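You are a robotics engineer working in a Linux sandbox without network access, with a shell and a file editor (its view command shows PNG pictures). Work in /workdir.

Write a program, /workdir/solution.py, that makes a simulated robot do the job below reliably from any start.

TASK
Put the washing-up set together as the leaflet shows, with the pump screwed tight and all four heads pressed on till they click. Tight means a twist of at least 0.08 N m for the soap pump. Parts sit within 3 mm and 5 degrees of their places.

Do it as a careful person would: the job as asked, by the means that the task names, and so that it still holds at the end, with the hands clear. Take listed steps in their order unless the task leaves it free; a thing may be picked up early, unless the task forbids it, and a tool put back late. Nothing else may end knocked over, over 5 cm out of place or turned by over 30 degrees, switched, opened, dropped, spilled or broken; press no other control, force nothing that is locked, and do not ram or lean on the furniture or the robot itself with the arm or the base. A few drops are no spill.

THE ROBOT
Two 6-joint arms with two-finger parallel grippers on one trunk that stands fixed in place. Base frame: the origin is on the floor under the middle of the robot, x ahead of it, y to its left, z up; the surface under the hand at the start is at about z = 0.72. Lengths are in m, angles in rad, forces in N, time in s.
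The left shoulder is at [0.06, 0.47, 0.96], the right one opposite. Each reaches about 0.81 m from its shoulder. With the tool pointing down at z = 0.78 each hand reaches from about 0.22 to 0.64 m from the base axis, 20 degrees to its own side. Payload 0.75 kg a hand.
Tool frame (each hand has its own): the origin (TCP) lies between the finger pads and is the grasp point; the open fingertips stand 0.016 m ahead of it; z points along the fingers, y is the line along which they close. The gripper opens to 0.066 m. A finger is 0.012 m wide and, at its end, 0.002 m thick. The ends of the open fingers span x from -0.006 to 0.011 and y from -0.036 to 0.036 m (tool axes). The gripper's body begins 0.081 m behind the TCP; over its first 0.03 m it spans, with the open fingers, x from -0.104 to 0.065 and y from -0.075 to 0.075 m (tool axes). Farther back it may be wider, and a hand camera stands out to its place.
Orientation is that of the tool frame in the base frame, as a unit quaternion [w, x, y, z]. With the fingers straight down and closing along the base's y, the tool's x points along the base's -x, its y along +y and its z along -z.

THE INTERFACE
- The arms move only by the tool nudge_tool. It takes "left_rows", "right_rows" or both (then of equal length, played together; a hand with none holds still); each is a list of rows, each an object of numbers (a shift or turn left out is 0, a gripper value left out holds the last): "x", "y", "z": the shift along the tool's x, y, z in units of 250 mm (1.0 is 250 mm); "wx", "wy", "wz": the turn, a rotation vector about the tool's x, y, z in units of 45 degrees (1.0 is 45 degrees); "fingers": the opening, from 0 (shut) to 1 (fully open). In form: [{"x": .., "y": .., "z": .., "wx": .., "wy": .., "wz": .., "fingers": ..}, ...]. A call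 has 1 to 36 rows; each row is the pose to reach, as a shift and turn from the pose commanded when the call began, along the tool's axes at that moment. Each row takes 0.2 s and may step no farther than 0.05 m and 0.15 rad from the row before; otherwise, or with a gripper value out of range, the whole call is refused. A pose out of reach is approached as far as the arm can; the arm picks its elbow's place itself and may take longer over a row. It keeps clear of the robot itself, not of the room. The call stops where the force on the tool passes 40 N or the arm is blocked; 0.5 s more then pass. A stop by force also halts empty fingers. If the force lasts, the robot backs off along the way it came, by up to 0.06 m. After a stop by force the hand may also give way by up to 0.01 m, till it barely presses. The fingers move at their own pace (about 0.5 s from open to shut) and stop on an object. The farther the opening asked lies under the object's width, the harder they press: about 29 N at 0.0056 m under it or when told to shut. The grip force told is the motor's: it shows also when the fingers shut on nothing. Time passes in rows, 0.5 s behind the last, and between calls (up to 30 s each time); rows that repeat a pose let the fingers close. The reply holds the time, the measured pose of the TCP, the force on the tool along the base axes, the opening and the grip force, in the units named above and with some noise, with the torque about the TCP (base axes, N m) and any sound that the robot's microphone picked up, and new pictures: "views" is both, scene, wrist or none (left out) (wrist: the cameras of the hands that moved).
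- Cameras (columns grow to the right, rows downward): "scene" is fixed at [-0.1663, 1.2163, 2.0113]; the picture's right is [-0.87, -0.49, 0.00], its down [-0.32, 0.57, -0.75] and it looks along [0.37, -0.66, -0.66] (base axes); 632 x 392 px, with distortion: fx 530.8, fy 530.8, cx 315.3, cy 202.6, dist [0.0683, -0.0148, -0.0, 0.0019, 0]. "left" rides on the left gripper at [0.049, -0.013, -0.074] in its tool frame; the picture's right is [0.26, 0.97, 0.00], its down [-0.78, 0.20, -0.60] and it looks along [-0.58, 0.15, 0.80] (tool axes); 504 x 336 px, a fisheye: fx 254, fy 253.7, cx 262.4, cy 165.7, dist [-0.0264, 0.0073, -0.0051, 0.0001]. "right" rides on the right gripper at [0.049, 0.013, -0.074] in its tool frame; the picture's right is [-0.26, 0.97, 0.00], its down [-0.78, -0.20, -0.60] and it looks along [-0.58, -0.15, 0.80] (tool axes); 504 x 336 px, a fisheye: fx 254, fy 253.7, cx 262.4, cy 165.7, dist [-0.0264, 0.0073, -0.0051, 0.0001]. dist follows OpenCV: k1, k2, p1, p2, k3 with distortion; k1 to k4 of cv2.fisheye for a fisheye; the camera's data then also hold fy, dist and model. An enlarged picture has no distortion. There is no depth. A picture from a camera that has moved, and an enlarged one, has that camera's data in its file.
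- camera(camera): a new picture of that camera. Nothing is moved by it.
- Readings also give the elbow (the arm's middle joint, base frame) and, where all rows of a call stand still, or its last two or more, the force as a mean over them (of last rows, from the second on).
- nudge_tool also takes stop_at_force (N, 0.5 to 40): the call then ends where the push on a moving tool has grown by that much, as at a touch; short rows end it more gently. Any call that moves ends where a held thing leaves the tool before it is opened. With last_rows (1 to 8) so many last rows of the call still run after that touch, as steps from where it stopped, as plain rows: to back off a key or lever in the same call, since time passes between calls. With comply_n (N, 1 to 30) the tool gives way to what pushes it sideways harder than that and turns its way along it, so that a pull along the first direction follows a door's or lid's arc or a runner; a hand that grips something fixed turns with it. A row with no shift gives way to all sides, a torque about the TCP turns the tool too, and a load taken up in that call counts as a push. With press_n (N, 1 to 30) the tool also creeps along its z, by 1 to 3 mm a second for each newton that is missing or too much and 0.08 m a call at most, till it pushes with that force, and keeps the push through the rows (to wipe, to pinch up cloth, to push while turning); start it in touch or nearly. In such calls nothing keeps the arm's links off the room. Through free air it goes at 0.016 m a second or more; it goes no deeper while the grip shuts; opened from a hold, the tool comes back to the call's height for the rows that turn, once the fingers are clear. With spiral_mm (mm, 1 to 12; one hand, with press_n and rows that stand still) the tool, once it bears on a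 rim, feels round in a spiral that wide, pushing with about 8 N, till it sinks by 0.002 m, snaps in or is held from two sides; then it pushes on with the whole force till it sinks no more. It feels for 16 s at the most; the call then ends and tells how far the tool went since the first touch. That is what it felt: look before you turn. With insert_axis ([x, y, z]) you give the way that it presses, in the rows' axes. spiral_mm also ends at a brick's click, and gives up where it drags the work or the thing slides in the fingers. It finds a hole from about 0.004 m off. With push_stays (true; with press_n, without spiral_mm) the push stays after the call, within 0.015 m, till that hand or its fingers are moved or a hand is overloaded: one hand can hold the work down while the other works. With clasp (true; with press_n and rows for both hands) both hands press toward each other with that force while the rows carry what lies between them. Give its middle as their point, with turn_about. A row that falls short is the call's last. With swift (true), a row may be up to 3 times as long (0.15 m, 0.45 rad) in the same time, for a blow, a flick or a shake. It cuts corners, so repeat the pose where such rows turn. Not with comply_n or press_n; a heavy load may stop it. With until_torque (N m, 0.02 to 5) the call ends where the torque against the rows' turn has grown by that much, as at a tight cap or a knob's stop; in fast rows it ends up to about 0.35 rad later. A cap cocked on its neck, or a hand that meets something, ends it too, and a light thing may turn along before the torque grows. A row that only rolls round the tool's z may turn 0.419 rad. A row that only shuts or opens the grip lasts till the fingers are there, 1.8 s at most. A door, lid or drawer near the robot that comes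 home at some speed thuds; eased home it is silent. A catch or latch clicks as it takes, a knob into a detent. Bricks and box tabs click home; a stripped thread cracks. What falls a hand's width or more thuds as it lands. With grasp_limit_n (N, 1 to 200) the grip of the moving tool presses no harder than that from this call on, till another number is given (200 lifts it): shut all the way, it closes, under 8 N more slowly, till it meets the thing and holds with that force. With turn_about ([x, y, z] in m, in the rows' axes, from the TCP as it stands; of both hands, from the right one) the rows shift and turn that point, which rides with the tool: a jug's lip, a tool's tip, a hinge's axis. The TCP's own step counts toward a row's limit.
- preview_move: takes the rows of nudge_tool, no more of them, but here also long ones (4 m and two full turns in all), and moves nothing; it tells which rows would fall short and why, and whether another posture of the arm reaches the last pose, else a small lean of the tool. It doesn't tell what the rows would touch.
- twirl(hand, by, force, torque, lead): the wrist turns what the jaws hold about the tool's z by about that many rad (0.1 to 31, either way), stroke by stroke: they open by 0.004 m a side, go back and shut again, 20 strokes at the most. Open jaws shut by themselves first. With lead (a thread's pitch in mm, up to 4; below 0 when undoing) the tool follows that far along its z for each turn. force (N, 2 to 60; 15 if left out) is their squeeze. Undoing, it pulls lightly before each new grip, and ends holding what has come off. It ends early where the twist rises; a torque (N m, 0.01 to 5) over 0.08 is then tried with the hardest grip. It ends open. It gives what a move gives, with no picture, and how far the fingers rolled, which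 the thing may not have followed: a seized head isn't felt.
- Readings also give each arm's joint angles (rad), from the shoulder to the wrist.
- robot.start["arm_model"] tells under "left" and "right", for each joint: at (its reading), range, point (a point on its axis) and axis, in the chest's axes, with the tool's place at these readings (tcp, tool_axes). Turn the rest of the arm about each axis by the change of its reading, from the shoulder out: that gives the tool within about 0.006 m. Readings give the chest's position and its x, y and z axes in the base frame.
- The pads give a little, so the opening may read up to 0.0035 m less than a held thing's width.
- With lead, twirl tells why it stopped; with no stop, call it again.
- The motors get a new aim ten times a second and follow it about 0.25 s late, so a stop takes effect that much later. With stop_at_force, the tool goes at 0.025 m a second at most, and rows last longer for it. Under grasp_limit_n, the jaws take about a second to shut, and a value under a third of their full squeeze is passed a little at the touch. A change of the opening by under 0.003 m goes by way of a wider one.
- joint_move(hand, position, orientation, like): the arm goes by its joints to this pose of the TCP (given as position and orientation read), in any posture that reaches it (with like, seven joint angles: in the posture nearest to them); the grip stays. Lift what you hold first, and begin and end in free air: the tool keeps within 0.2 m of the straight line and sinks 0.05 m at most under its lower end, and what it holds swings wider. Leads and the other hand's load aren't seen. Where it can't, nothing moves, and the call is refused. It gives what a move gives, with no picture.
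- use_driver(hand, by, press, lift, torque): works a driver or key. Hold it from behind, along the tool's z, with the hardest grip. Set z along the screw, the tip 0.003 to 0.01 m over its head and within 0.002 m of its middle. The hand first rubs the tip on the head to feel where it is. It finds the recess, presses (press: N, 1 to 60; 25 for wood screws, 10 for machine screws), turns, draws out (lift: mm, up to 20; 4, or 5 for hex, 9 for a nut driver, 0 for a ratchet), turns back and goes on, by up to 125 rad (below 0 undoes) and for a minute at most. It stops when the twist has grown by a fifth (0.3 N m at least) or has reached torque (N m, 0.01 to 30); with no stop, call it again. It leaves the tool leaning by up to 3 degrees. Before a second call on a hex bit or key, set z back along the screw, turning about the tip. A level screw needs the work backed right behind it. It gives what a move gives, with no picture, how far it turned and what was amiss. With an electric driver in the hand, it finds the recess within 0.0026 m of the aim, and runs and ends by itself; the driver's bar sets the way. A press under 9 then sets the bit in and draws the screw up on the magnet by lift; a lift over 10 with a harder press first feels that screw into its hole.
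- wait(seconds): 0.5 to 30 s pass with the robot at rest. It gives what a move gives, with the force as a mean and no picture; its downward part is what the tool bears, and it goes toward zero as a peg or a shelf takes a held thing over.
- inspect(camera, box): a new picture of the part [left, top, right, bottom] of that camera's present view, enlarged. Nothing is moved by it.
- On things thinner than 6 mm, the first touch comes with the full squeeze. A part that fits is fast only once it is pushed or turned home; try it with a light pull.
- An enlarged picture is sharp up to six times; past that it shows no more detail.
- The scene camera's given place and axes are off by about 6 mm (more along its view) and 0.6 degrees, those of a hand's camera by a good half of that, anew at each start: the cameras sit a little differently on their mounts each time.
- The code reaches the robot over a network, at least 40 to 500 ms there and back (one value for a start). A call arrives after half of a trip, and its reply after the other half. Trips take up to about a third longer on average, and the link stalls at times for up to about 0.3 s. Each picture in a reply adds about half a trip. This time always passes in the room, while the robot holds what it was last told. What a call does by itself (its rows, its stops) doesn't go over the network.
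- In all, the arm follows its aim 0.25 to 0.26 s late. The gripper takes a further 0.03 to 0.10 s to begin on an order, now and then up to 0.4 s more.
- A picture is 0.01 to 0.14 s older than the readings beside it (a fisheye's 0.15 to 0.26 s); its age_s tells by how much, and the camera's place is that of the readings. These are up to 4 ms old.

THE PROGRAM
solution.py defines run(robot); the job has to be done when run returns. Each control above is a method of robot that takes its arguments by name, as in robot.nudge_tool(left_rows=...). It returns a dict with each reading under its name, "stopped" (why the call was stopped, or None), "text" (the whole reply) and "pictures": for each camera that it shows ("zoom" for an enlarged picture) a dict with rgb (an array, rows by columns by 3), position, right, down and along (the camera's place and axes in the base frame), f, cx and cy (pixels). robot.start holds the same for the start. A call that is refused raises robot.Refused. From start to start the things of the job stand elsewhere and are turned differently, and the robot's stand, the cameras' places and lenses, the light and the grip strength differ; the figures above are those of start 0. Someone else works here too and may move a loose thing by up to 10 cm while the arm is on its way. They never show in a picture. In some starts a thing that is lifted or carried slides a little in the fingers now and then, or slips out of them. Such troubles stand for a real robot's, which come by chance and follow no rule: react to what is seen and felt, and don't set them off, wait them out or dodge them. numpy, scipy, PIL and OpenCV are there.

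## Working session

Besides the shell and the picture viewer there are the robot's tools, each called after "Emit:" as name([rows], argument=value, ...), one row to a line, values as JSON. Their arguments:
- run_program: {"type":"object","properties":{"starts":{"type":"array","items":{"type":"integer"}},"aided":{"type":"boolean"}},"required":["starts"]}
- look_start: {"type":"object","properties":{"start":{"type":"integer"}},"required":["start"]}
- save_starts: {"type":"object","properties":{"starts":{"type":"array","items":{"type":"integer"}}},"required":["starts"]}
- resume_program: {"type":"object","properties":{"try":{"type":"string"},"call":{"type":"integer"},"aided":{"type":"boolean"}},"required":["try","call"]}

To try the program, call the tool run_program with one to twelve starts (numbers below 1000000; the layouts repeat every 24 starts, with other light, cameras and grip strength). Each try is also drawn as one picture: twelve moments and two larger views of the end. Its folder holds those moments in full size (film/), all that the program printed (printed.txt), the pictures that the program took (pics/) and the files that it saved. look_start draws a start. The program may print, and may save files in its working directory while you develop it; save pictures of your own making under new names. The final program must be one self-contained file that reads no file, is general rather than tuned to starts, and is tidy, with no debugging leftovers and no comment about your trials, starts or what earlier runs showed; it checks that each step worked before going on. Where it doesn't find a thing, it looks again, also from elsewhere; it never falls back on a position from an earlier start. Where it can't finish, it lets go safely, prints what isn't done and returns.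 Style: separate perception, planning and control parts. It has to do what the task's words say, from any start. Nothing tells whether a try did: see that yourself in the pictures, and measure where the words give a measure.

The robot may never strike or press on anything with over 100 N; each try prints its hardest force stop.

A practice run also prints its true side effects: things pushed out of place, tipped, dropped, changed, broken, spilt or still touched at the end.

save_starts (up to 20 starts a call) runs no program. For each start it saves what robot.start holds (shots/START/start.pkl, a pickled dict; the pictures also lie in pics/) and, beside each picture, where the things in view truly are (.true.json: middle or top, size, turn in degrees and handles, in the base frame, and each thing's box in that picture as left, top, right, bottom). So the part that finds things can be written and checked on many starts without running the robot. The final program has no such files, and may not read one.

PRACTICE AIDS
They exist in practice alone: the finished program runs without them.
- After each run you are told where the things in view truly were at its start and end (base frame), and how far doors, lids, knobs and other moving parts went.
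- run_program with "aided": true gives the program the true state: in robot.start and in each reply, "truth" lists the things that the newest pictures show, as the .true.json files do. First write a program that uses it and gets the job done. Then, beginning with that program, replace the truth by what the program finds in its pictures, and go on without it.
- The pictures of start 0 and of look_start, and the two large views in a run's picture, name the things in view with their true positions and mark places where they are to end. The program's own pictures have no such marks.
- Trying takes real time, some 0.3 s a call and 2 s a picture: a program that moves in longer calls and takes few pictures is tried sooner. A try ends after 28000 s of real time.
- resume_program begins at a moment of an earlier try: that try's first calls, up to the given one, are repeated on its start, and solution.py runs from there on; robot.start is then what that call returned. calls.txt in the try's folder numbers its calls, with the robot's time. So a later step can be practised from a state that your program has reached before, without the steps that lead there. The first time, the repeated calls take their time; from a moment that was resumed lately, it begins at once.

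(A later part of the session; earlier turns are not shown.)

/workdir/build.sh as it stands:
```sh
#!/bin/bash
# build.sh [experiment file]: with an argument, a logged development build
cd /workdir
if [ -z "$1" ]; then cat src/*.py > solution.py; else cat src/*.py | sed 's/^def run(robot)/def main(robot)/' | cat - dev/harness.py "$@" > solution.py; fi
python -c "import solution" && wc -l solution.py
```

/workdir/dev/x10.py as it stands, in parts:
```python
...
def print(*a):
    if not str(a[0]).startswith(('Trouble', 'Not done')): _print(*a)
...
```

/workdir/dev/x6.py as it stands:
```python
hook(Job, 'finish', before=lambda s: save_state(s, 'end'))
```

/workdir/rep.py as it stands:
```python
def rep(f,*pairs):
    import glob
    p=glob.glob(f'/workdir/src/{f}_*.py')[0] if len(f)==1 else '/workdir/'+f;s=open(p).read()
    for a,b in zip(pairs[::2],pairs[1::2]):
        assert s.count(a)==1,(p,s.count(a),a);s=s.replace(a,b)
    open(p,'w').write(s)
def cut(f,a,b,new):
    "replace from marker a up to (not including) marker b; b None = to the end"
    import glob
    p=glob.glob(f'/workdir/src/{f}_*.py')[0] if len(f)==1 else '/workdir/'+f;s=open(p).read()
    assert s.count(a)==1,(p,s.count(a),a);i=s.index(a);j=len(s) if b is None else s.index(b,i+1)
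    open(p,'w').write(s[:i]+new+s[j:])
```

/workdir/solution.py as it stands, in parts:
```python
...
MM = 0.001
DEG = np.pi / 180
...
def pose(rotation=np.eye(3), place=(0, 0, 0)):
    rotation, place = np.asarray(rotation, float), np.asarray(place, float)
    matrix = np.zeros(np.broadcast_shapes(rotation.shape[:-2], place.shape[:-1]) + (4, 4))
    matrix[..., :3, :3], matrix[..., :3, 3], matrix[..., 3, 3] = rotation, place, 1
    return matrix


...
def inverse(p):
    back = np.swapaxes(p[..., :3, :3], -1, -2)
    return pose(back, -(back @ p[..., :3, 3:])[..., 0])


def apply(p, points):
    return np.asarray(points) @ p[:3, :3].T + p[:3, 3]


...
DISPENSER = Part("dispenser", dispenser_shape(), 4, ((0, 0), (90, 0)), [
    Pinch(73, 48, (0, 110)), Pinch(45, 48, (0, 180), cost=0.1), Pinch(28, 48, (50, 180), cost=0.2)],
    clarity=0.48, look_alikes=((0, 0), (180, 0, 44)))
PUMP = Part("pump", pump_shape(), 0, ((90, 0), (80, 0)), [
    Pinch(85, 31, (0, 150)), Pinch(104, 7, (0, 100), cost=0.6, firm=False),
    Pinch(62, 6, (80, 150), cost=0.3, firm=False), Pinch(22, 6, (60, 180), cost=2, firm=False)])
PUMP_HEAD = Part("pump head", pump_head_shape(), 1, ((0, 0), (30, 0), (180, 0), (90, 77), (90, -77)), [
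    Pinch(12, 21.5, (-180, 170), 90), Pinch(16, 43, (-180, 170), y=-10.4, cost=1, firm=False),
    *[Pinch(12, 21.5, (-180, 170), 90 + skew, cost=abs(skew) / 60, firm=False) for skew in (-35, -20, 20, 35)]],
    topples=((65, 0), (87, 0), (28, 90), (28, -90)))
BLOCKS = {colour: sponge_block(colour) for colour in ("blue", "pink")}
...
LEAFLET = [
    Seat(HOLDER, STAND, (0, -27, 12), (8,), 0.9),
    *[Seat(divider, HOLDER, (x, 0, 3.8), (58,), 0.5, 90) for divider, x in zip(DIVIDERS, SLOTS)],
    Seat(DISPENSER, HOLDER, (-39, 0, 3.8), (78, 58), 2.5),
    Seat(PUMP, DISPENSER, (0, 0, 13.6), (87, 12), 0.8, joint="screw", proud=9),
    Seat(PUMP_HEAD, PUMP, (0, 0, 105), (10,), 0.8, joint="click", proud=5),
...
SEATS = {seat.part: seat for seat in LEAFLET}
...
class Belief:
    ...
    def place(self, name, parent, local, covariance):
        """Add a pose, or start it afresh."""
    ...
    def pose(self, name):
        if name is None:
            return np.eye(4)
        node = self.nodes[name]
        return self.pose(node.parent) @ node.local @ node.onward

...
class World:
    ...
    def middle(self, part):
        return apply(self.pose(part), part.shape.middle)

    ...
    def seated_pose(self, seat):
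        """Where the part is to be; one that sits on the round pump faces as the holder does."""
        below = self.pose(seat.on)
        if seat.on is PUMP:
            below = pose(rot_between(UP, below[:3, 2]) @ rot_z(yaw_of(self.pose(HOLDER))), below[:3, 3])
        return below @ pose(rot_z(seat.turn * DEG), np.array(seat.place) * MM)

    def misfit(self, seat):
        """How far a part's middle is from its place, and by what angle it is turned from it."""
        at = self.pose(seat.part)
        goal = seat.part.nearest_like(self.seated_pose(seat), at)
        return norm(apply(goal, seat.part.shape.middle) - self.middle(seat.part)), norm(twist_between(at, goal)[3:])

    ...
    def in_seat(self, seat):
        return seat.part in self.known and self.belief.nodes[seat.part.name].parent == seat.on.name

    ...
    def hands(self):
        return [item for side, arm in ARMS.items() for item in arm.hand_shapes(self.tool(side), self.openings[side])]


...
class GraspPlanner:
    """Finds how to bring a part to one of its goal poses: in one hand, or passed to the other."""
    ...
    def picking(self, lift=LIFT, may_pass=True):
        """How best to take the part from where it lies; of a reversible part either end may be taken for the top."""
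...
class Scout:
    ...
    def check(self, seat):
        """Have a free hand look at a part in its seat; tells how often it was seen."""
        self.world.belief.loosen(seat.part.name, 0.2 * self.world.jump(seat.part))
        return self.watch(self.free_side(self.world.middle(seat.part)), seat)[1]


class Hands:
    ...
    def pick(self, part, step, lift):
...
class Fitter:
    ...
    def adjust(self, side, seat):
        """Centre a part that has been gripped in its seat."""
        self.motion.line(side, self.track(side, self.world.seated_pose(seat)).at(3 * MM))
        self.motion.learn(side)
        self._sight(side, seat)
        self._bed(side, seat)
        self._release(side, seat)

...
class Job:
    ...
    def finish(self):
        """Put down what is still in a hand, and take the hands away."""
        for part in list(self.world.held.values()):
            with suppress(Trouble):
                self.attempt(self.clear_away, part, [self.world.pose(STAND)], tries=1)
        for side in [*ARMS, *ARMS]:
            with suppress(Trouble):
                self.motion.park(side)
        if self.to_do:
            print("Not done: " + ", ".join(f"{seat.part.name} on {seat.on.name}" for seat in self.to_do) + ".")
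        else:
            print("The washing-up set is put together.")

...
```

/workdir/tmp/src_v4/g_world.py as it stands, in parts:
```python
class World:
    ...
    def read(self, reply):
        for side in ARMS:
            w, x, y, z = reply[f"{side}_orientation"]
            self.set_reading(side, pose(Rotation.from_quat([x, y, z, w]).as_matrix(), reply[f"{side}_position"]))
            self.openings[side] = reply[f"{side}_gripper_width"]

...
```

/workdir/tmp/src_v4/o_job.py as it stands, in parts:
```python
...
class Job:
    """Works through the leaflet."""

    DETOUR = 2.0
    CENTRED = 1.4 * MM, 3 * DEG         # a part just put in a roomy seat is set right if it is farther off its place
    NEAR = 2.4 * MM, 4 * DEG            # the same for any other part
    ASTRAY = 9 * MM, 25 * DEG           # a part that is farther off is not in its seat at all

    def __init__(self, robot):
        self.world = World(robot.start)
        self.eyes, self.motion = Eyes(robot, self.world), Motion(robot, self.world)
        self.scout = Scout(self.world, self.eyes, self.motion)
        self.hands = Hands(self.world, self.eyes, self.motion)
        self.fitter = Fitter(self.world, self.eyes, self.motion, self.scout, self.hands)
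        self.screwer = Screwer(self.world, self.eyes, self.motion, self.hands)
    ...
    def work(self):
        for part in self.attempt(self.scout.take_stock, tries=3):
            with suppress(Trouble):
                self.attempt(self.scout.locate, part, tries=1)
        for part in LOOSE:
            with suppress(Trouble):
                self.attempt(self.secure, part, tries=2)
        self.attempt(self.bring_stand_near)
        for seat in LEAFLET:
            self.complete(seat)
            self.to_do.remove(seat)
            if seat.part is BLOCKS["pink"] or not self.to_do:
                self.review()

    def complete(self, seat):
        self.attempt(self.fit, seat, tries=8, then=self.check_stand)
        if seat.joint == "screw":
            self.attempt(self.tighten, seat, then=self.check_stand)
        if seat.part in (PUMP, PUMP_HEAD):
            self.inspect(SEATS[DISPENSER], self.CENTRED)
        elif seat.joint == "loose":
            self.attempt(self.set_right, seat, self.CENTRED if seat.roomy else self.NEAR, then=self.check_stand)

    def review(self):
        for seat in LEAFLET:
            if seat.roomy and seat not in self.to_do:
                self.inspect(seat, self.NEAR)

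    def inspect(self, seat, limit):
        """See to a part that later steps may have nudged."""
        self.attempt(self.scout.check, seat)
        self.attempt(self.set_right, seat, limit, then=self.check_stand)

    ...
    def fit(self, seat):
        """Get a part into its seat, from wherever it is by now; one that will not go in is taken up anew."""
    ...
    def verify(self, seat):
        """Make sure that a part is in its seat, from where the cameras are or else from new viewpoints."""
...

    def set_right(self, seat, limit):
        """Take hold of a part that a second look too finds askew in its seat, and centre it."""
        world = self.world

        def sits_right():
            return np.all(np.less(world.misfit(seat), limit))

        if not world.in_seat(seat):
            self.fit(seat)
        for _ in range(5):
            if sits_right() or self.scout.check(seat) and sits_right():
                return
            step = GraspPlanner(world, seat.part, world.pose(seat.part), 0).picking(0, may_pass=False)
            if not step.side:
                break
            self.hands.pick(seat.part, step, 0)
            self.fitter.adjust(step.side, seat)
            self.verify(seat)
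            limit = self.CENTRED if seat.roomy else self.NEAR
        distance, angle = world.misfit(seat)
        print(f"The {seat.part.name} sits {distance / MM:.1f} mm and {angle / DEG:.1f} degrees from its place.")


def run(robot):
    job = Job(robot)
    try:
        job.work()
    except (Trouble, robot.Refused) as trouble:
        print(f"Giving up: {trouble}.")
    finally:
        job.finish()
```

```bash
cd /workdir && sed -n '/def joint_of/,$p' src/l_scout.py | head -70; cat dev/sc4.py | head -30
```

```text
    def joint_of(self, seat):
        """Points on a part and on what it goes on, about where the two meet."""
        world = self.world
        mouth = apply(world.seated_pose(seat), UP * seat.ledges[0] * MM)
        points = np.vstack([apply(world.pose(part), part.spots[0][::8]) for part in (seat.on, seat.part)])
        return points[norm(points - mouth, axis=1) < 90 * MM]

    def watch(self, side, seat, other_tools=()):
        """Measure a part against what it goes on, from two directions; tells how often each was seen."""
        points, seen = self.joint_of(seat), np.zeros(2, int)
        for _ in self.circle(side, points, 0.22, 55 * DEG, [seat.on, seat.part], other_tools):
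            seen += self.eyes.look(side, seat.on, seat.part, focus=points)
            if seen.min() == 2:
                break
        return seen

    def check(self, seat):
        """Have a free hand look at a part in its seat; tells how often it was seen."""
        self.world.belief.loosen(seat.part.name, 0.2 * self.world.jump(seat.part))
        return self.watch(self.free_side(self.world.middle(seat.part)), seat)[1]
# last estimate against truth for the roomy parts
import sys,pickle,glob,os,re,numpy as np
np.set_printoptions(precision=1,suppress=True)
G={'holder':('white sponge holder',(0,-27)),'dispenser':('green soap dispenser',(-39,-27)),'blue block':('blue scouring block',(47.5,-27)),'pink block':('pink sponge block',(8.5,-27))}
E={n:[] for n in G}
def loc(S,t):
    a=np.radians(S['yaw']);R=np.array([[np.cos(a),np.sin(a)],[-np.sin(a),np.cos(a)]]);return R@np.subtract(t['centre'],S['centre'])[:2]*1000
for pat in sys.argv[1:]:
  for d in sorted(glob.glob('/workdir/runs/'+pat)):
    N=open(d+'/notes.txt').read()
    if 'is put together' not in open(d+'/printed.txt').read()+N: continue
    T={}
    for e in pickle.load(open(d+'/log.pkl','rb')):
        if e[0]=='call' and e[4].get('truth'): T.update({t['name']:t for t in e[4]['truth']})
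    for k,(n,g) in G.items():
        m=re.findall(r'(?:CHECK|FITTED) '+k+r'(?: \d)? \[([^\]]*)\]',N); est=np.array(m[-1].split(),float)[:2]
        s=loc(T['stone sink stand'],T[n])-g; h=loc(T['white sponge holder'],T[n])-g-(0,27) if k!='holder' else s
        E[k].append(np.r_[est,h,s])
        if np.hypot(*s)>2.3: print(os.path.basename(d),k,'est',est,'holder',h,'stand',s,'adj',N.count('ADJUST '+k))
np.set_printoptions(precision=2)
for n,e in E.items():
    e=np.array(e);d=e[:,2:4]-e[:,:2]
    print(f'{n:12}',len(e),'est',e[:,:2].mean(0),e[:,:2].std(0),'true-est',d.mean(0),d.std(0))
```

```bash
cd /workdir && cat > tmp/e058.txt <<'EOF'
125: 336 -7 -44,317 -26 -45,337 -46 45,309 -18 -135,290 2 -44,324 -32 -45,350 -60 -44,283 -5 -44,321 71,368 26,415 -20
126: 333 20 8,336 -7 8,325 -9 -82,364 -4 -83,298 -12 7,344 -6 -172,382 0 8,300 -22 8,263 56,327 65,391 73
127: 336 14 6,338 -13 6,328 -15 -84,366 -11 -84,300 -18 -174,347 -12 -174,385 -8 6,301 -28 6,266 52,331 59,396 66
128: 315 -17 -73,289 -25 -74,297 -52 -164,286 -14 16,278 12 -164,292 -34 106,303 -70 106,268 9 -74,339 58,358 -4,378 -66
129: 339 6 28,350 -18 27,340 -23 -63,375 -5 -63,315 -34 118,358 -13 -153,392 4 -153,320 -43 30,261 16,318 47,375 75
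130: 330 14 -5,327 -13 -5,355 -16 -95,316 -11 -95,288 -9 -6,336 -14 -5,375 -17 -5,287 -19 -6,270 65,334 59,399 54
131: 329 31 81,355 27 80,353 17 -10,360 54 -10,349 -11 80,358 36 80,364 73 81,359 -13 81,274 -26,284 38,295 103
132: 355 15 -55,332 0 -56,348 -23 -146,326 9 -146,310 32 34,336 -6 124,358 -38 124,301 26 -56,355 93,392 40,429 -13
133: 298 43 101,325 48 101,326 37 11,320 76 10,333 11 11,323 56 -79,316 96 -79,343 13 101,267 -29,254 34,242 98
134: 342 -40 20,351 -66 19,340 -70 -71,377 -56 -71,314 -79 109,359 -64 -161,395 -52 -161,317 -89 19,266 -19,327 3,388 24
135: 307 4 -88,281 4 -88,281 15 2,282 -24 2,280 42 -178,282 -4 92,283 -43 -88,270 42 -88,350 71,352 5,354 -59
136: 341 -10 -149,328 13 -149,338 19 -59,305 0 -59,362 34 -149,321 10 -149,287 -10 -149,357 43 -150,420 -15,364 -48,309 -81
EOF
python - <<'EOF'
import numpy as np
np.set_printoptions(precision=1,suppress=True,linewidth=200)
E=[]
for l in open('/workdir/tmp/e058.txt'):
    s,r=l.split(':');v=[np.array(p.split(),float) for p in r.split(',')];S=v[0]
    def loc(S,t):
        a=np.radians(S[2]);return np.array([[np.cos(a),np.sin(a)],[-np.sin(a),np.cos(a)]])@(t[:2]-S[:2])
    row=[loc(S,v[1])-(0,-27)]+[loc(S,v[k])-(x,-27) for k,x in((4,-39),(5,8.5),(6,47.5))]+[loc(v[1],v[k])-(x,0) for k,x in((4,-39),(5,8.5),(6,47.5))]
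    E.append(np.ravel(row));print(s,*row)
print(np.mean(E,0));print(np.std(E,0))
EOF
timeout 200 python dev/sc4.py '05[0-4]*' 2>&1 | tail -20 | cut -c1-200
```

```text
125 [-0.5  0.1] [-0.3  1.5] [0.2 0.7] [-0.6 -1.4] [0.1 0.7] [0.7 0.7] [-0.1 -0.7]
126 [-0.8 -0.2] [-0.1  0.2] [-1.2 -0.3] [-1.8  0.4] [0.7 0.3] [-0.4 -0.1] [-1.   0.5]
127 [-0.8 -0.1] [-0.1 -1.1] [-0.3 -0. ] [-1.1 -0. ] [ 0.7 -1. ] [0.6 0.1] [-0.2  0.1]
128 [ 0.  -0.2] [0.4 0.1] [1. 0.] [-0.3  0. ] [ 0.4 -0.4] [1.  0.4] [-0.4  1.1]
129 [-1.6  0.6] [-1.   2.9] [-0.6  1.3] [-1.6  0.4] [0.6 1.6] [0.9 0.8] [-0.1  0.5]
130 [-0.6 -0.2] [-0.8  0.4] [-0.1 -0.4] [0. 0.] [-0.2  0.6] [ 0.6 -0.2] [0.7 0.2]
131 [0.1 0.7] [0.6 0.7] [ 1.  -0.9] [-0.5 -1. ] [ 0.5 -0.7] [ 0.9 -1.4] [-0.6 -0.9]
132 [-0.9 -0.4] [-0.7 -0.1] [-2.2 -0.6] [-2.4 -0.9] [ 0.2 -0.3] [-1.3 -0. ] [-1.5  0.3]
133 [-0.2 -0.5] [ 0.9 -1.3] [-0.5 -0. ] [ 1.1 -0.8] [ 1.2 -0.8] [-0.3  0.4] [ 1.3 -0.3]
134 [-0.4 -0.5] [-0.7 -0.1] [-0.7 -1.4] [-1.8 -2.4] [-0.2 -0.2] [-0.3 -0.7] [-1.3 -1.1]
135 [-0.9  1. ] [0.1 1.3] [-1.4  1.7] [-1.4  1.4] [1.  0.3] [-0.5  0.7] [-0.5  0.4]
136 [-0.7  0.6] [-1.7  0.1] [-1.7 -0.4] [-1.2 -0.8] [-1.  -0.5] [-1. -1.] [-0.5 -1.4]
[-0.6  0.1 -0.3  0.4 -0.5 -0.  -1.  -0.4  0.3 -0.   0.1 -0.  -0.4 -0.1]
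[0.4 0.5 0.7 1.1 1.  0.8 0.9 0.9 0.6 0.7 0.7 0.7 0.7 0.7]
050_start68 dispenser est [-1.1  0.5] holder [-1.5  0.6] stand [-1.7  1.6] adj 1
050_start69 blue block est [-0.9 -0.5] holder [-1.4 -0.4] stand [-1.2 -2.1] adj 0
053_start100 blue block est [-2.2 -0.9] holder [-3.1 -0.9] stand [-3.7 -0.8] adj 1
054_start115 dispenser est [-1.5 -0.8] holder [-1.  -0.5] stand [-2.2 -0.8] adj 1
holder       33 est [-0.04 -0.01] [0.58 0.58] true-est [-0.18 -0.08] [0.78 0.94]
dispenser    33 est [ 0.23 -0.05] [0.68 0.72] true-est [-0.    0.11] [0.46 0.56]
blue block   33 est [0.09 0.05] [0.77 0.55] true-est [-0.28  0.11] [0.56 0.54]
pink block   33 est [-0.04 -0.2 ] [0.71 0.56] true-est [0.   0.21] [0.53 0.64]
```

```bash
cd /workdir && python - <<'EOF'
import glob,os,cv2,numpy as np
d='runs/058_start129'
calls=[l.split() for l in open(d+'/calls.txt')]
ins=[c for c in calls if c[-1]=='inspect']
files=sorted(glob.glob(d+'/pics/*_zoom.png'),key=lambda f:int(os.path.basename(f).split('_')[0]))
print(len(ins),len(files))
pairs=list(zip(ins[::-1],files[::-1]))[::-1]
sel=[(c,f) for c,f in pairs if 1000<float(c[1])<1480]
print(len(sel))
sel=[sel[int(k)] for k in np.linspace(0,len(sel)-1,min(40,len(sel)))]+pairs[-8:]
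ims=[]
for c,f in sel:
    im=cv2.resize(cv2.imread(f),(192,128),interpolation=cv2.INTER_AREA); cv2.putText(im,c[0]+' '+c[1].split('.')[0],(2,12),0,.42,(0,255,255),1); ims.append(im)
ims+=[ims[0]*0]*(-len(ims)%8)
cv2.imwrite('tmp/m129.png',np.vstack([np.hstack(ims[i:i+8]) for i in range(0,len(ims),8)]))
EOF
grep -h "ADJUST\|CHECK dispenser\|FITTED dispenser" runs/054*/notes.txt | cut -c1-90 | head -50; sed -n '60,80p' dev/hooks.py | cut -c1-220
```

```text
360 360
74
[279] FITTED dispenser [-1.2  0.4  0.1] [-0.3 -0.3  0. ]
[481] CHECK dispenser 2 [ 0.3 -0.3  0. ] [-0.2 -0.2 -9.1]
[485] CHECK dispenser 2 [ 0.4 -0.1 -0.1] [-0.1 -0.1 -8.9]
[495] ADJUST dispenser
[521] FITTED dispenser [ 0.5 -0.4  0.2] [ 0.  -0.   0.4]
[592] CHECK dispenser 2 [ 1.  -0.4 -0.2] [0.  0.  0.1]
[695] CHECK dispenser 2 [ 0.4 -0.7 -0.1] [0.1 0.1 0.8]
[956] CHECK dispenser 2 [ 0.5 -0.5 -0.1] [-0.  0. -0.]
[334] FITTED dispenser [ 0.7  0.6 -0.1] [ 0.1 -0.1 -0.3]
[529] CHECK dispenser 2 [ 0.   0.6 -0.2] [ 0.1  0.3 -9. ]
[533] CHECK dispenser 2 [-0.   0.6 -0.1] [ 0.   0.4 -9. ]
[541] ADJUST dispenser
[553] FITTED dispenser [-0.6 -0.8 -0.2] [ 0.1 -0.   1.1]
[597] CHECK dispenser 2 [ 0.4 -1.4 -0.5] [ 0.1 -0.   1. ]
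[601] CHECK dispenser 2 [ 0.5 -1.5 -0.6] [ 0.1 -0.1  0.9]
[616] ADJUST dispenser
[632] FITTED dispenser [ 0.8 -0.3 -0.4] [-0.   0.1 -0.1]
[756] CHECK dispenser 2 [ 0.5 -0.3 -0.4] [-0.1 -0.2 -0.4]
[1061] CHECK dispenser 2 [ 0.3 -0.2 -0.6] [-0.1 -0.1 -0.1]
[272] FITTED dispenser [-0.   0.   0.1] [-0.1 -0.2  0.1]
[448] CHECK dispenser 2 [ 0.2  0.3 -0.2] [-0.1 -0.  -9. ]
[452] CHECK dispenser 2 [ 0.2  0.2 -0.3] [-0.1  0.  -9. ]
[459] ADJUST dispenser
[471] FITTED dispenser [ 0.5 -0.7 -0.1] [-0.1  0.1 -0. ]
[516] CHECK dispenser 2 [ 1.5 -1.  -0.2] [0.  0.1 0.4]
[520] CHECK dispenser 2 [ 1.5 -0.9 -0.1] [0.  0.1 0.1]
[531] ADJUST dispenser
[551] FITTED dispenser [-0.7  0.5  0.5] [ 0.  -0.1 -0.4]
[690] CHECK dispenser 2 [-0.3  0.8  0.1] [-0.  -0.1 -0. ]
[1031] CHECK dispenser 2 [-0.1  0.7 -0.1] [-0.1 -0.2  0.7]
[282] FITTED dispenser [ 0.4 -0.8  0.2] [ 0.1  0.  -0.3]
[505] CHECK dispenser 2 [-0.1 -0.8  0.1] [ 0.1  0.1 -8.4]
[509] CHECK dispenser 2 [-0.1 -0.8  0.2] [ 0.1  0.1 -8.7]
[518] ADJUST dispenser
[531] FITTED dispenser [-0.5  0.2  0.1] [0.  0.2 0.4]
[584] CHECK dispenser 2 [-1.2 -0.6  0. ] [-0.1 -0.1  0.5]
[847] ADJUST pink block
[866] CHECK dispenser 2 [-1.3 -0.7 -0. ] [ 0.  -0.   0.4]
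[1143] CHECK dispenser 2 [-1.5 -0.8 -0. ] [0.1 0.1 0. ]
[280] FITTED dispenser [-0.2 -0.1 -0.1] [-0.   0.1  0.2]
[501] CHECK dispenser 2 [ 0.5  0.1 -0.1] [-0.1 -0.1 -9.4]
[505] CHECK dispenser 2 [ 0.5  0.  -0.1] [-0.1 -0.1 -9.4]
[515] ADJUST dispenser
[527] FITTED dispenser [ 0.2 -0.7  0.1] [ 0.2 -0.1  0.3]
[570] CHECK dispenser 2 [-1.  -1.8  0.3] [ 0.1  0.1 -0.2]
[574] CHECK dispenser 2 [-1.2 -1.9  0.3] [-0.   0.1 -0.2]
[584] ADJUST dispenser
[605] FITTED dispenser [ 1.6 -0.8 -0.2] [ 0.1  0.4 -0. ]
[610] CHECK dispenser 2 [ 1.1 -1.   0. ] [-0.1  0.1  0.4]
[620] ADJUST dispenser
_plan_view = plan_view
def plan_view(world, relief, side, points, *a):
    r = _plan_view(world, relief, side, points, *a)
    if r is None: note('VIEW none')
    elif world.held:
        t = points.mean(axis=0); d = t - (r @ world.mount(side))[:3, 3]
        note('  view', side[0], 'head', round(wrap(np.arctan2(d[1], d[0]) - heading_from(side, t)) / DEG), 'pitch', round(angle_between(d, -UP) / DEG), 'd', norm(d), 'room', round(room_between_arms(world, side, r) / MM),
    return r
hook(Scout, 'check', lambda s, r, seat: note('CHECK', seat.part.name, r, *mis(s.world, seat)))
hook(Fitter, 'adjust', before=lambda s, side, seat: note('ADJUST', seat.part.name))
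hook(Screwer, '_stroke', lambda s, r, *a: note('STROKE', *r))
hook(Hands, 'drag', lambda s, r, part, d: note('DRAGGED', [(t['centre'], t.get('tilt')) for t in REC.truth.get(TRUE_NAMES[part.name], [])]), lambda s, part, d: note('DRAG', part.name, d.side, d.cost, d.way / MM, angle_be
```

View /workdir/tmp/m129.png

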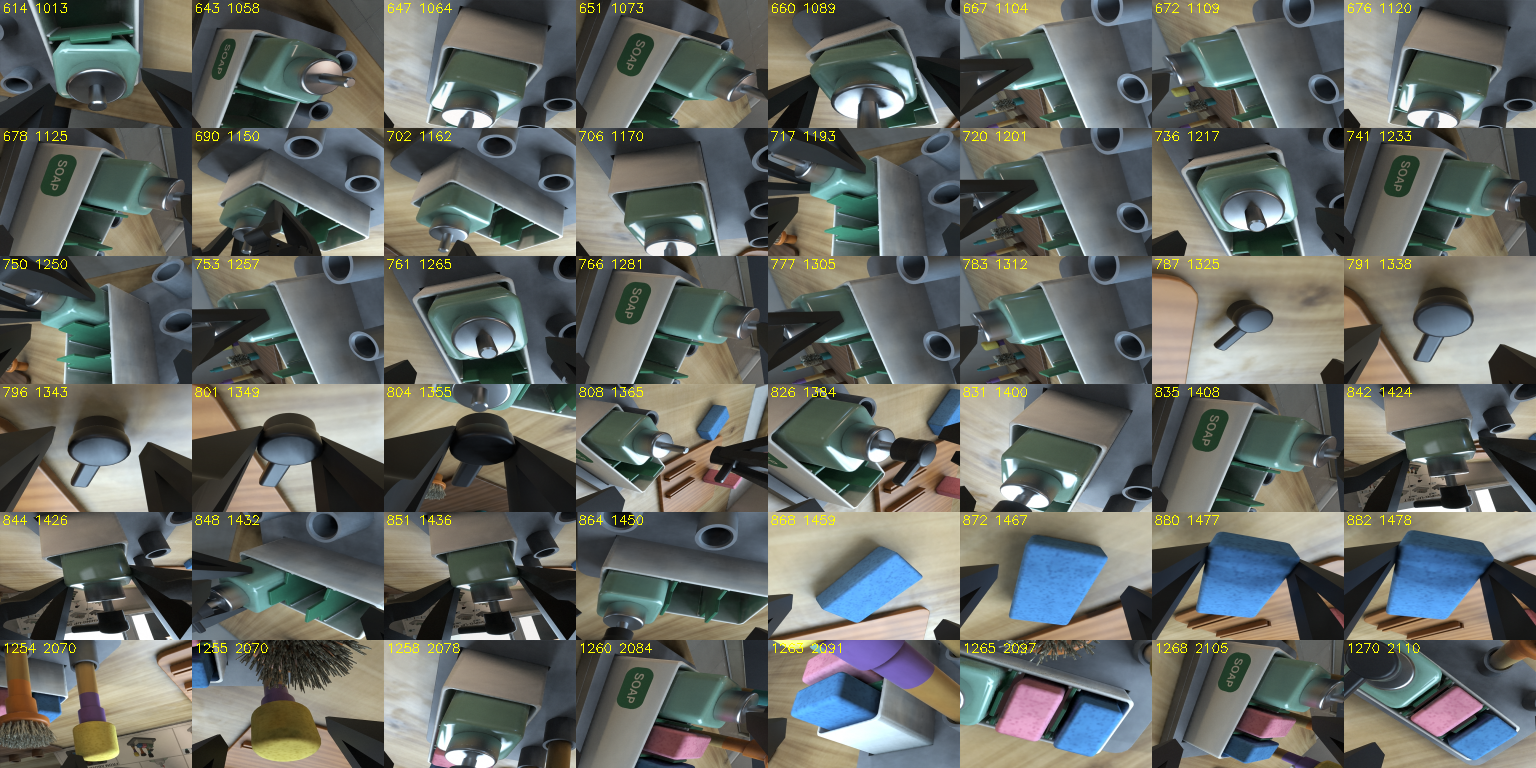

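```bash
cd /workdir && python - <<'EOF'
import glob,re,numpy as np
np.set_printoptions(precision=2,suppress=True,linewidth=200)
pairs={'dispenser':[],'block':[]};first={'dispenser':[],'block':[]};adj={'dispenser':[],'block':[]};fc={'dispenser':[],'block':[]};last=[];tro=[]
for f in sorted(glob.glob('runs/05[0-4]*/notes.txt')):
    L=open(f).read().split('\n')
    for name in ('dispenser','blue block','pink block'):
        k=name.split()[-1];prev=None;adjusting=False;chk=None;since=0
        for l in L:
            if 'STATE' in l: prev=None
            if 'ADJUST '+name in l: adjusting=True
            if adjusting and 'TROUBLE' in l: tro.append(f[5:18]+l[:70])
            m=re.search(r'(FITTED|CHECK) '+name+r'(?: \d)? \[([^\]]*)\]',l)
            if not m: continue
            e=np.array(m[2].split(),float)[:2]
            if m[1]=='FITTED':
                (adj if adjusting else first)[k].append(e)
                if adjusting and prev is not None: pairs[k].append(np.r_[prev,e])
                prev=e;adjusting=False;fit=e
            else: chk=e
        if chk is not None: last.append(np.hypot(*chk)); fc[k].append(chk-fit)
for k in pairs:
    p=np.array(pairs[k]);print(k,len(p),'slope',(p[:,:2]*p[:,2:]).sum()/(p[:,:2]**2).sum())
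    for n,a in (('first',first),('adjust',adj),('final check - fitted',fc)):
        a=np.array(a[k]);r=np.hypot(*a.T);print('  ',n,len(a),a.mean(0),a.std(0),'P<1.1,1.2,1.4,1.8',[(r<t).mean().round(2).item() for t in (1.1,1.2,1.4,1.8)])
print(np.sort(last)[-12:],len(last));print(*tro,sep='\n')
EOF
```

```text
dispenser 7 slope 0.3601398601398601
   first 35 [-0.07  0.01] [0.58 0.48] P<1.1,1.2,1.4,1.8 [0.89, 0.91, 0.97, 1.0]
   adjust 53 [ 0.23 -0.07] [0.64 0.71] P<1.1,1.2,1.4,1.8 [0.75, 0.77, 0.85, 0.96]
   final check - fitted 35 [-0.03 -0.14] [0.61 0.5 ] P<1.1,1.2,1.4,1.8 [0.77, 0.77, 0.91, 1.0]
block 5 slope 0.3262458471760797
   first 70 [ 0.21 -0.01] [0.69 0.52] P<1.1,1.2,1.4,1.8 [0.87, 0.9, 0.93, 0.96]
   adjust 6 [ 0.03 -0.2 ] [1.04 0.81] P<1.1,1.2,1.4,1.8 [0.67, 0.67, 0.67, 0.83]
   final check - fitted 70 [-0.07  0.01] [0.7  0.35] P<1.1,1.2,1.4,1.8 [0.96, 0.97, 0.97, 0.99]
[1.35 1.39 1.41 1.43 1.49 1.66 1.66 1.7  1.7  1.7  1.73 2.6 ] 105
```

```bash
cd /workdir && python - <<'EOF'
from rep import *
rep('o',
'''    CENTRED = 1.4 * MM, 3 * DEG         # a part just put in a roomy seat is set right if it is farther off its place
    NEAR = 2.4 * MM, 4 * DEG            # the same for any other part
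''','''    CENTRED = 1.1 * MM, 3 * DEG         # a part just put in a roomy seat is set right if it is farther off its place
    UNDISTURBED = 1.5 * MM, 3.5 * DEG   # the same once its neighbours are in
    PASSABLE = 2.0 * MM, 4 * DEG        # the same at the end
    NEAR = 2.4 * MM, 4 * DEG            # the same for any other part
''',
'''            if seat.part is BLOCKS["pink"] or not self.to_do:
                self.review()
''','''            if seat.part is BLOCKS["pink"]:
                self.review(self.UNDISTURBED)
        self.review(self.PASSABLE)
''',
'''    def review(self):
        for seat in LEAFLET:
            if seat.roomy and seat not in self.to_do:
                self.inspect(seat, self.NEAR)
''','''    def review(self, limit):
        for seat in LEAFLET:
            if seat.roomy:
                self.inspect(seat, limit)
''',
'''        if seat.part in (PUMP, PUMP_HEAD):
            self.inspect(SEATS[DISPENSER], self.CENTRED)
''','''            self.inspect(SEATS[DISPENSER], self.UNDISTURBED)
        elif seat.part is PUMP_HEAD:
            self.inspect(SEATS[DISPENSER], self.CENTRED)
''')
cut('o','    def set_right(','def run(robot)','''    def set_right(self, seat, limit):
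        """Take hold of a part that a second look too finds askew in its seat, and centre it.

        If it comes to rest beside its place again, the next aim lies a little to the other side.
        """
        world, aim = self.world, seat

        def sits_right():
            return np.all(np.less(world.misfit(seat), limit))

        if not world.in_seat(seat):
            self.fit(seat)
        for count in itertools.count():
            if sits_right() or self.scout.check(seat) and sits_right():
                return
            step = GraspPlanner(world, seat.part, world.pose(seat.part), 0).picking(0, may_pass=False)
            if not step.side or count == 5:
                break
            if count and seat.roomy:
                beside = apply(inverse(world.seated_pose(seat)), world.middle(seat.part)) * [1, 1, 0]
                aim = replace(aim, place=tuple(aim.place - 0.4 * np.clip(beside / MM, -2, 2)))
            self.hands.pick(seat.part, step, 0)
            self.fitter.adjust(step.side, aim)
            self.verify(seat)
            limit = np.multiply(self.CENTRED, 1 + 0.1 * count) if seat.roomy else self.NEAR
        distance, angle = world.misfit(seat)
        print(f"The {seat.part.name} sits {distance / MM:.1f} mm and {angle / DEG:.1f} degrees from its place.")


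''')
rep('o','# the same once its neighbours are in','# the same after work on it or beside it')
EOF
sed -n 20,58p src/o_job.py; cat dev/fakex.py | head -20; export LAY=10; ./build.sh dev/hooks.py dev/fakex.py dev/x6.py && (time timeout 400 python dev/fake.py $LAY) 2>&1 | tail -7 | cut -c1-200; ./build.sh; awk 'length>120' solution.py | wc -l; ls -t notes.txt tmp/notes.txt tmp/*/notes.txt 2>/dev/null | head -1 | xargs grep -h "ADJUST\|FITTED.*block\|FITTED disp\|CHECK.*block\|CHECK disp\|Traceback" | cut -c1-80
```

```text
        self.scout = Scout(self.world, self.eyes, self.motion)
        self.hands = Hands(self.world, self.eyes, self.motion)
        self.fitter = Fitter(self.world, self.eyes, self.motion, self.scout, self.hands)
        self.screwer = Screwer(self.world, self.eyes, self.motion, self.hands)
        self.to_do, self.tries_in_hand = list(LEAFLET), 0

    def work(self):
        for part in self.attempt(self.scout.take_stock, tries=3):
            with suppress(Trouble):
                self.attempt(self.scout.locate, part, tries=1)
        for part in LOOSE:
            with suppress(Trouble):
                self.attempt(self.secure, part, tries=2)
        self.attempt(self.bring_stand_near)
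        for seat in LEAFLET:
            self.complete(seat)
            self.to_do.remove(seat)
            if seat.part is BLOCKS["pink"]:
                self.review(self.UNDISTURBED)
        self.review(self.PASSABLE)

    def complete(self, seat):
        self.attempt(self.fit, seat, tries=8, then=self.check_stand)
        if seat.joint == "screw":
            self.attempt(self.tighten, seat, then=self.check_stand)
            self.inspect(SEATS[DISPENSER], self.UNDISTURBED)
        elif seat.part is PUMP_HEAD:
            self.inspect(SEATS[DISPENSER], self.CENTRED)
        elif seat.joint == "loose":
            self.attempt(self.set_right, seat, self.CENTRED if seat.roomy else self.NEAR, then=self.check_stand)

    def review(self, limit):
        for seat in LEAFLET:
            if seat.roomy:
                self.inspect(seat, limit)

    def inspect(self, seat, limit):
        """See to a part that later steps may have nudged."""
        self.attempt(self.scout.check, seat)
# offline crash test: perfect vision
import os
_L = pickle.load(open('/workdir/tmp/labels.pkl', 'rb'))['013_start' + os.environ['LAY']]
Eyes.follow = lambda s, view, name, *a: Fit(np.eye(4), 1.0)
Finder.find = lambda s, part, *a, **k: (s.world.pose(part) if part in s.world.known else _L[part.name], 1.0)
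Finder.find_board = lambda s, part: (_L[part.name], 1.0)
hook(Motion, 'grip', lambda s, r, side, o, *a, **k: o == 0 and (REC.robot.w.__setitem__(side, JOB.hands.grasps[side].width), s.world.openings.__setitem__(side, JOB.hands.grasps[side].width)))
hook(Job, '__init__', lambda s, r, *a: globals().__setitem__('JOB', s))
_lower = Motion.advance
Motion.advance = lambda s, t, to, step: _lower(s, t, max(to, 0), step) and to >= 0
hook(Fitter, '_press', before=lambda s, *a: setattr(s.motion, 'clicks', s.motion.clicks + 1))
_stroke = Screwer._stroke
Screwer._stroke = lambda s, side, q: (_stroke(s, side, q)[0], q > 20)
3245 solution.py
The divider 1 sits 2.9 mm and 0.0 degrees from its place.
The washing-up set is put together.
calls 1468 real 105 in calls 0 cpu 152 MB 205

real	1m46.001s
user	2m30.730s
sys	0m1.068s
3102 solution.py
0
[169] ADJUST holder
[198] ADJUST holder
[227] ADJUST holder
[256] ADJUST holder
[285] ADJUST holder
[370] ADJUST divider 1
[398] ADJUST divider 1
[426] ADJUST divider 1
[454] ADJUST divider 1
[482] ADJUST divider 1
[631] FITTED dispenser [-0.5  0.2  0. ] [-0.  -0.   0.4]
[816] CHECK dispenser 2 [-0.5  0.2  0. ] [-0.  -0.   0.4]
[869] CHECK dispenser 2 [-0.5  0.2  0. ] [-0.  -0.   0.4]
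[933] FITTED blue block [-1.8  1.8  0. ] [0. 0. 0.]
[938] CHECK blue block 2 [-1.8  1.8  0. ] [0. 0. 0.]
[950] ADJUST blue block
[977] FITTED blue block [-4.6 -5.3  0. ] [-0.   0.  -0.1]
[982] CHECK blue block 2 [-4.6 -5.3  0. ] [-0.   0.  -0.1]
[992] ADJUST blue block
[1020] FITTED blue block [ 0.5 -1.7  0. ] [0.  0.  0.1]
[1025] CHECK blue block 2 [ 0.5 -1.7  0. ] [0.  0.  0.1]
[1035] ADJUST blue block
[1063] FITTED blue block [-0.9 -0.3  0. ] [0.  0.  0.2]
[1141] FITTED pink block [ 0.5 -0.3 -0. ] [0. 0. 0.]
[1146] CHECK dispenser 2 [-0.5  0.2  0. ] [-0.  -0.   0.4]
[1150] CHECK blue block 2 [-0.9 -0.3  0. ] [0.  0.  0.2]
[1154] CHECK pink block 2 [ 0.5 -0.3 -0. ] [0. 0. 0.]
[1310] ADJUST purple handle
[1459] CHECK dispenser 2 [-0.5  0.2  0. ] [-0.  -0.   0.4]
[1463] CHECK blue block 2 [-0.9 -0.3  0. ] [0.  0.  0.2]
[1467] CHECK pink block 2 [ 0.5 -0.3 -0. ] [0. 0. 0.]
```

```bash
cd /workdir && python - <<'EOF'
from rep import *
rep('o','''        if self.to_do:
            print("Not done: " + ", ".join(f"{seat.part.name} on {seat.on.name}" for seat in self.to_do) + ".")
''','''        undone = [seat for seat in LEAFLET if seat in self.to_do or not self.world.in_seat(seat)]
        if undone:
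            print("Not done: " + ", ".join(f"{seat.part.name} on {seat.on.name}" for seat in undone) + ".")
''')
EOF
export LAY=7; ./build.sh dev/hooks.py dev/fakex.py dev/x6.py && (timeout 400 python dev/fake.py $LAY) 2>&1 | tail -4 | cut -c1-200; ./build.sh; awk 'length>120' solution.py | wc -l; grep -c "pickle\|open(" solution.py; cp solution.py tmp/final_v5.py; rm -rf tmp/src_v5; cp -r src tmp/src_v5
```

```text
3246 solution.py
Trouble: the orange handle does not go all the way down.
The washing-up set is put together.
calls 1068 real 100 in calls 0 cpu 157 MB 222
3103 solution.py
0
0
```

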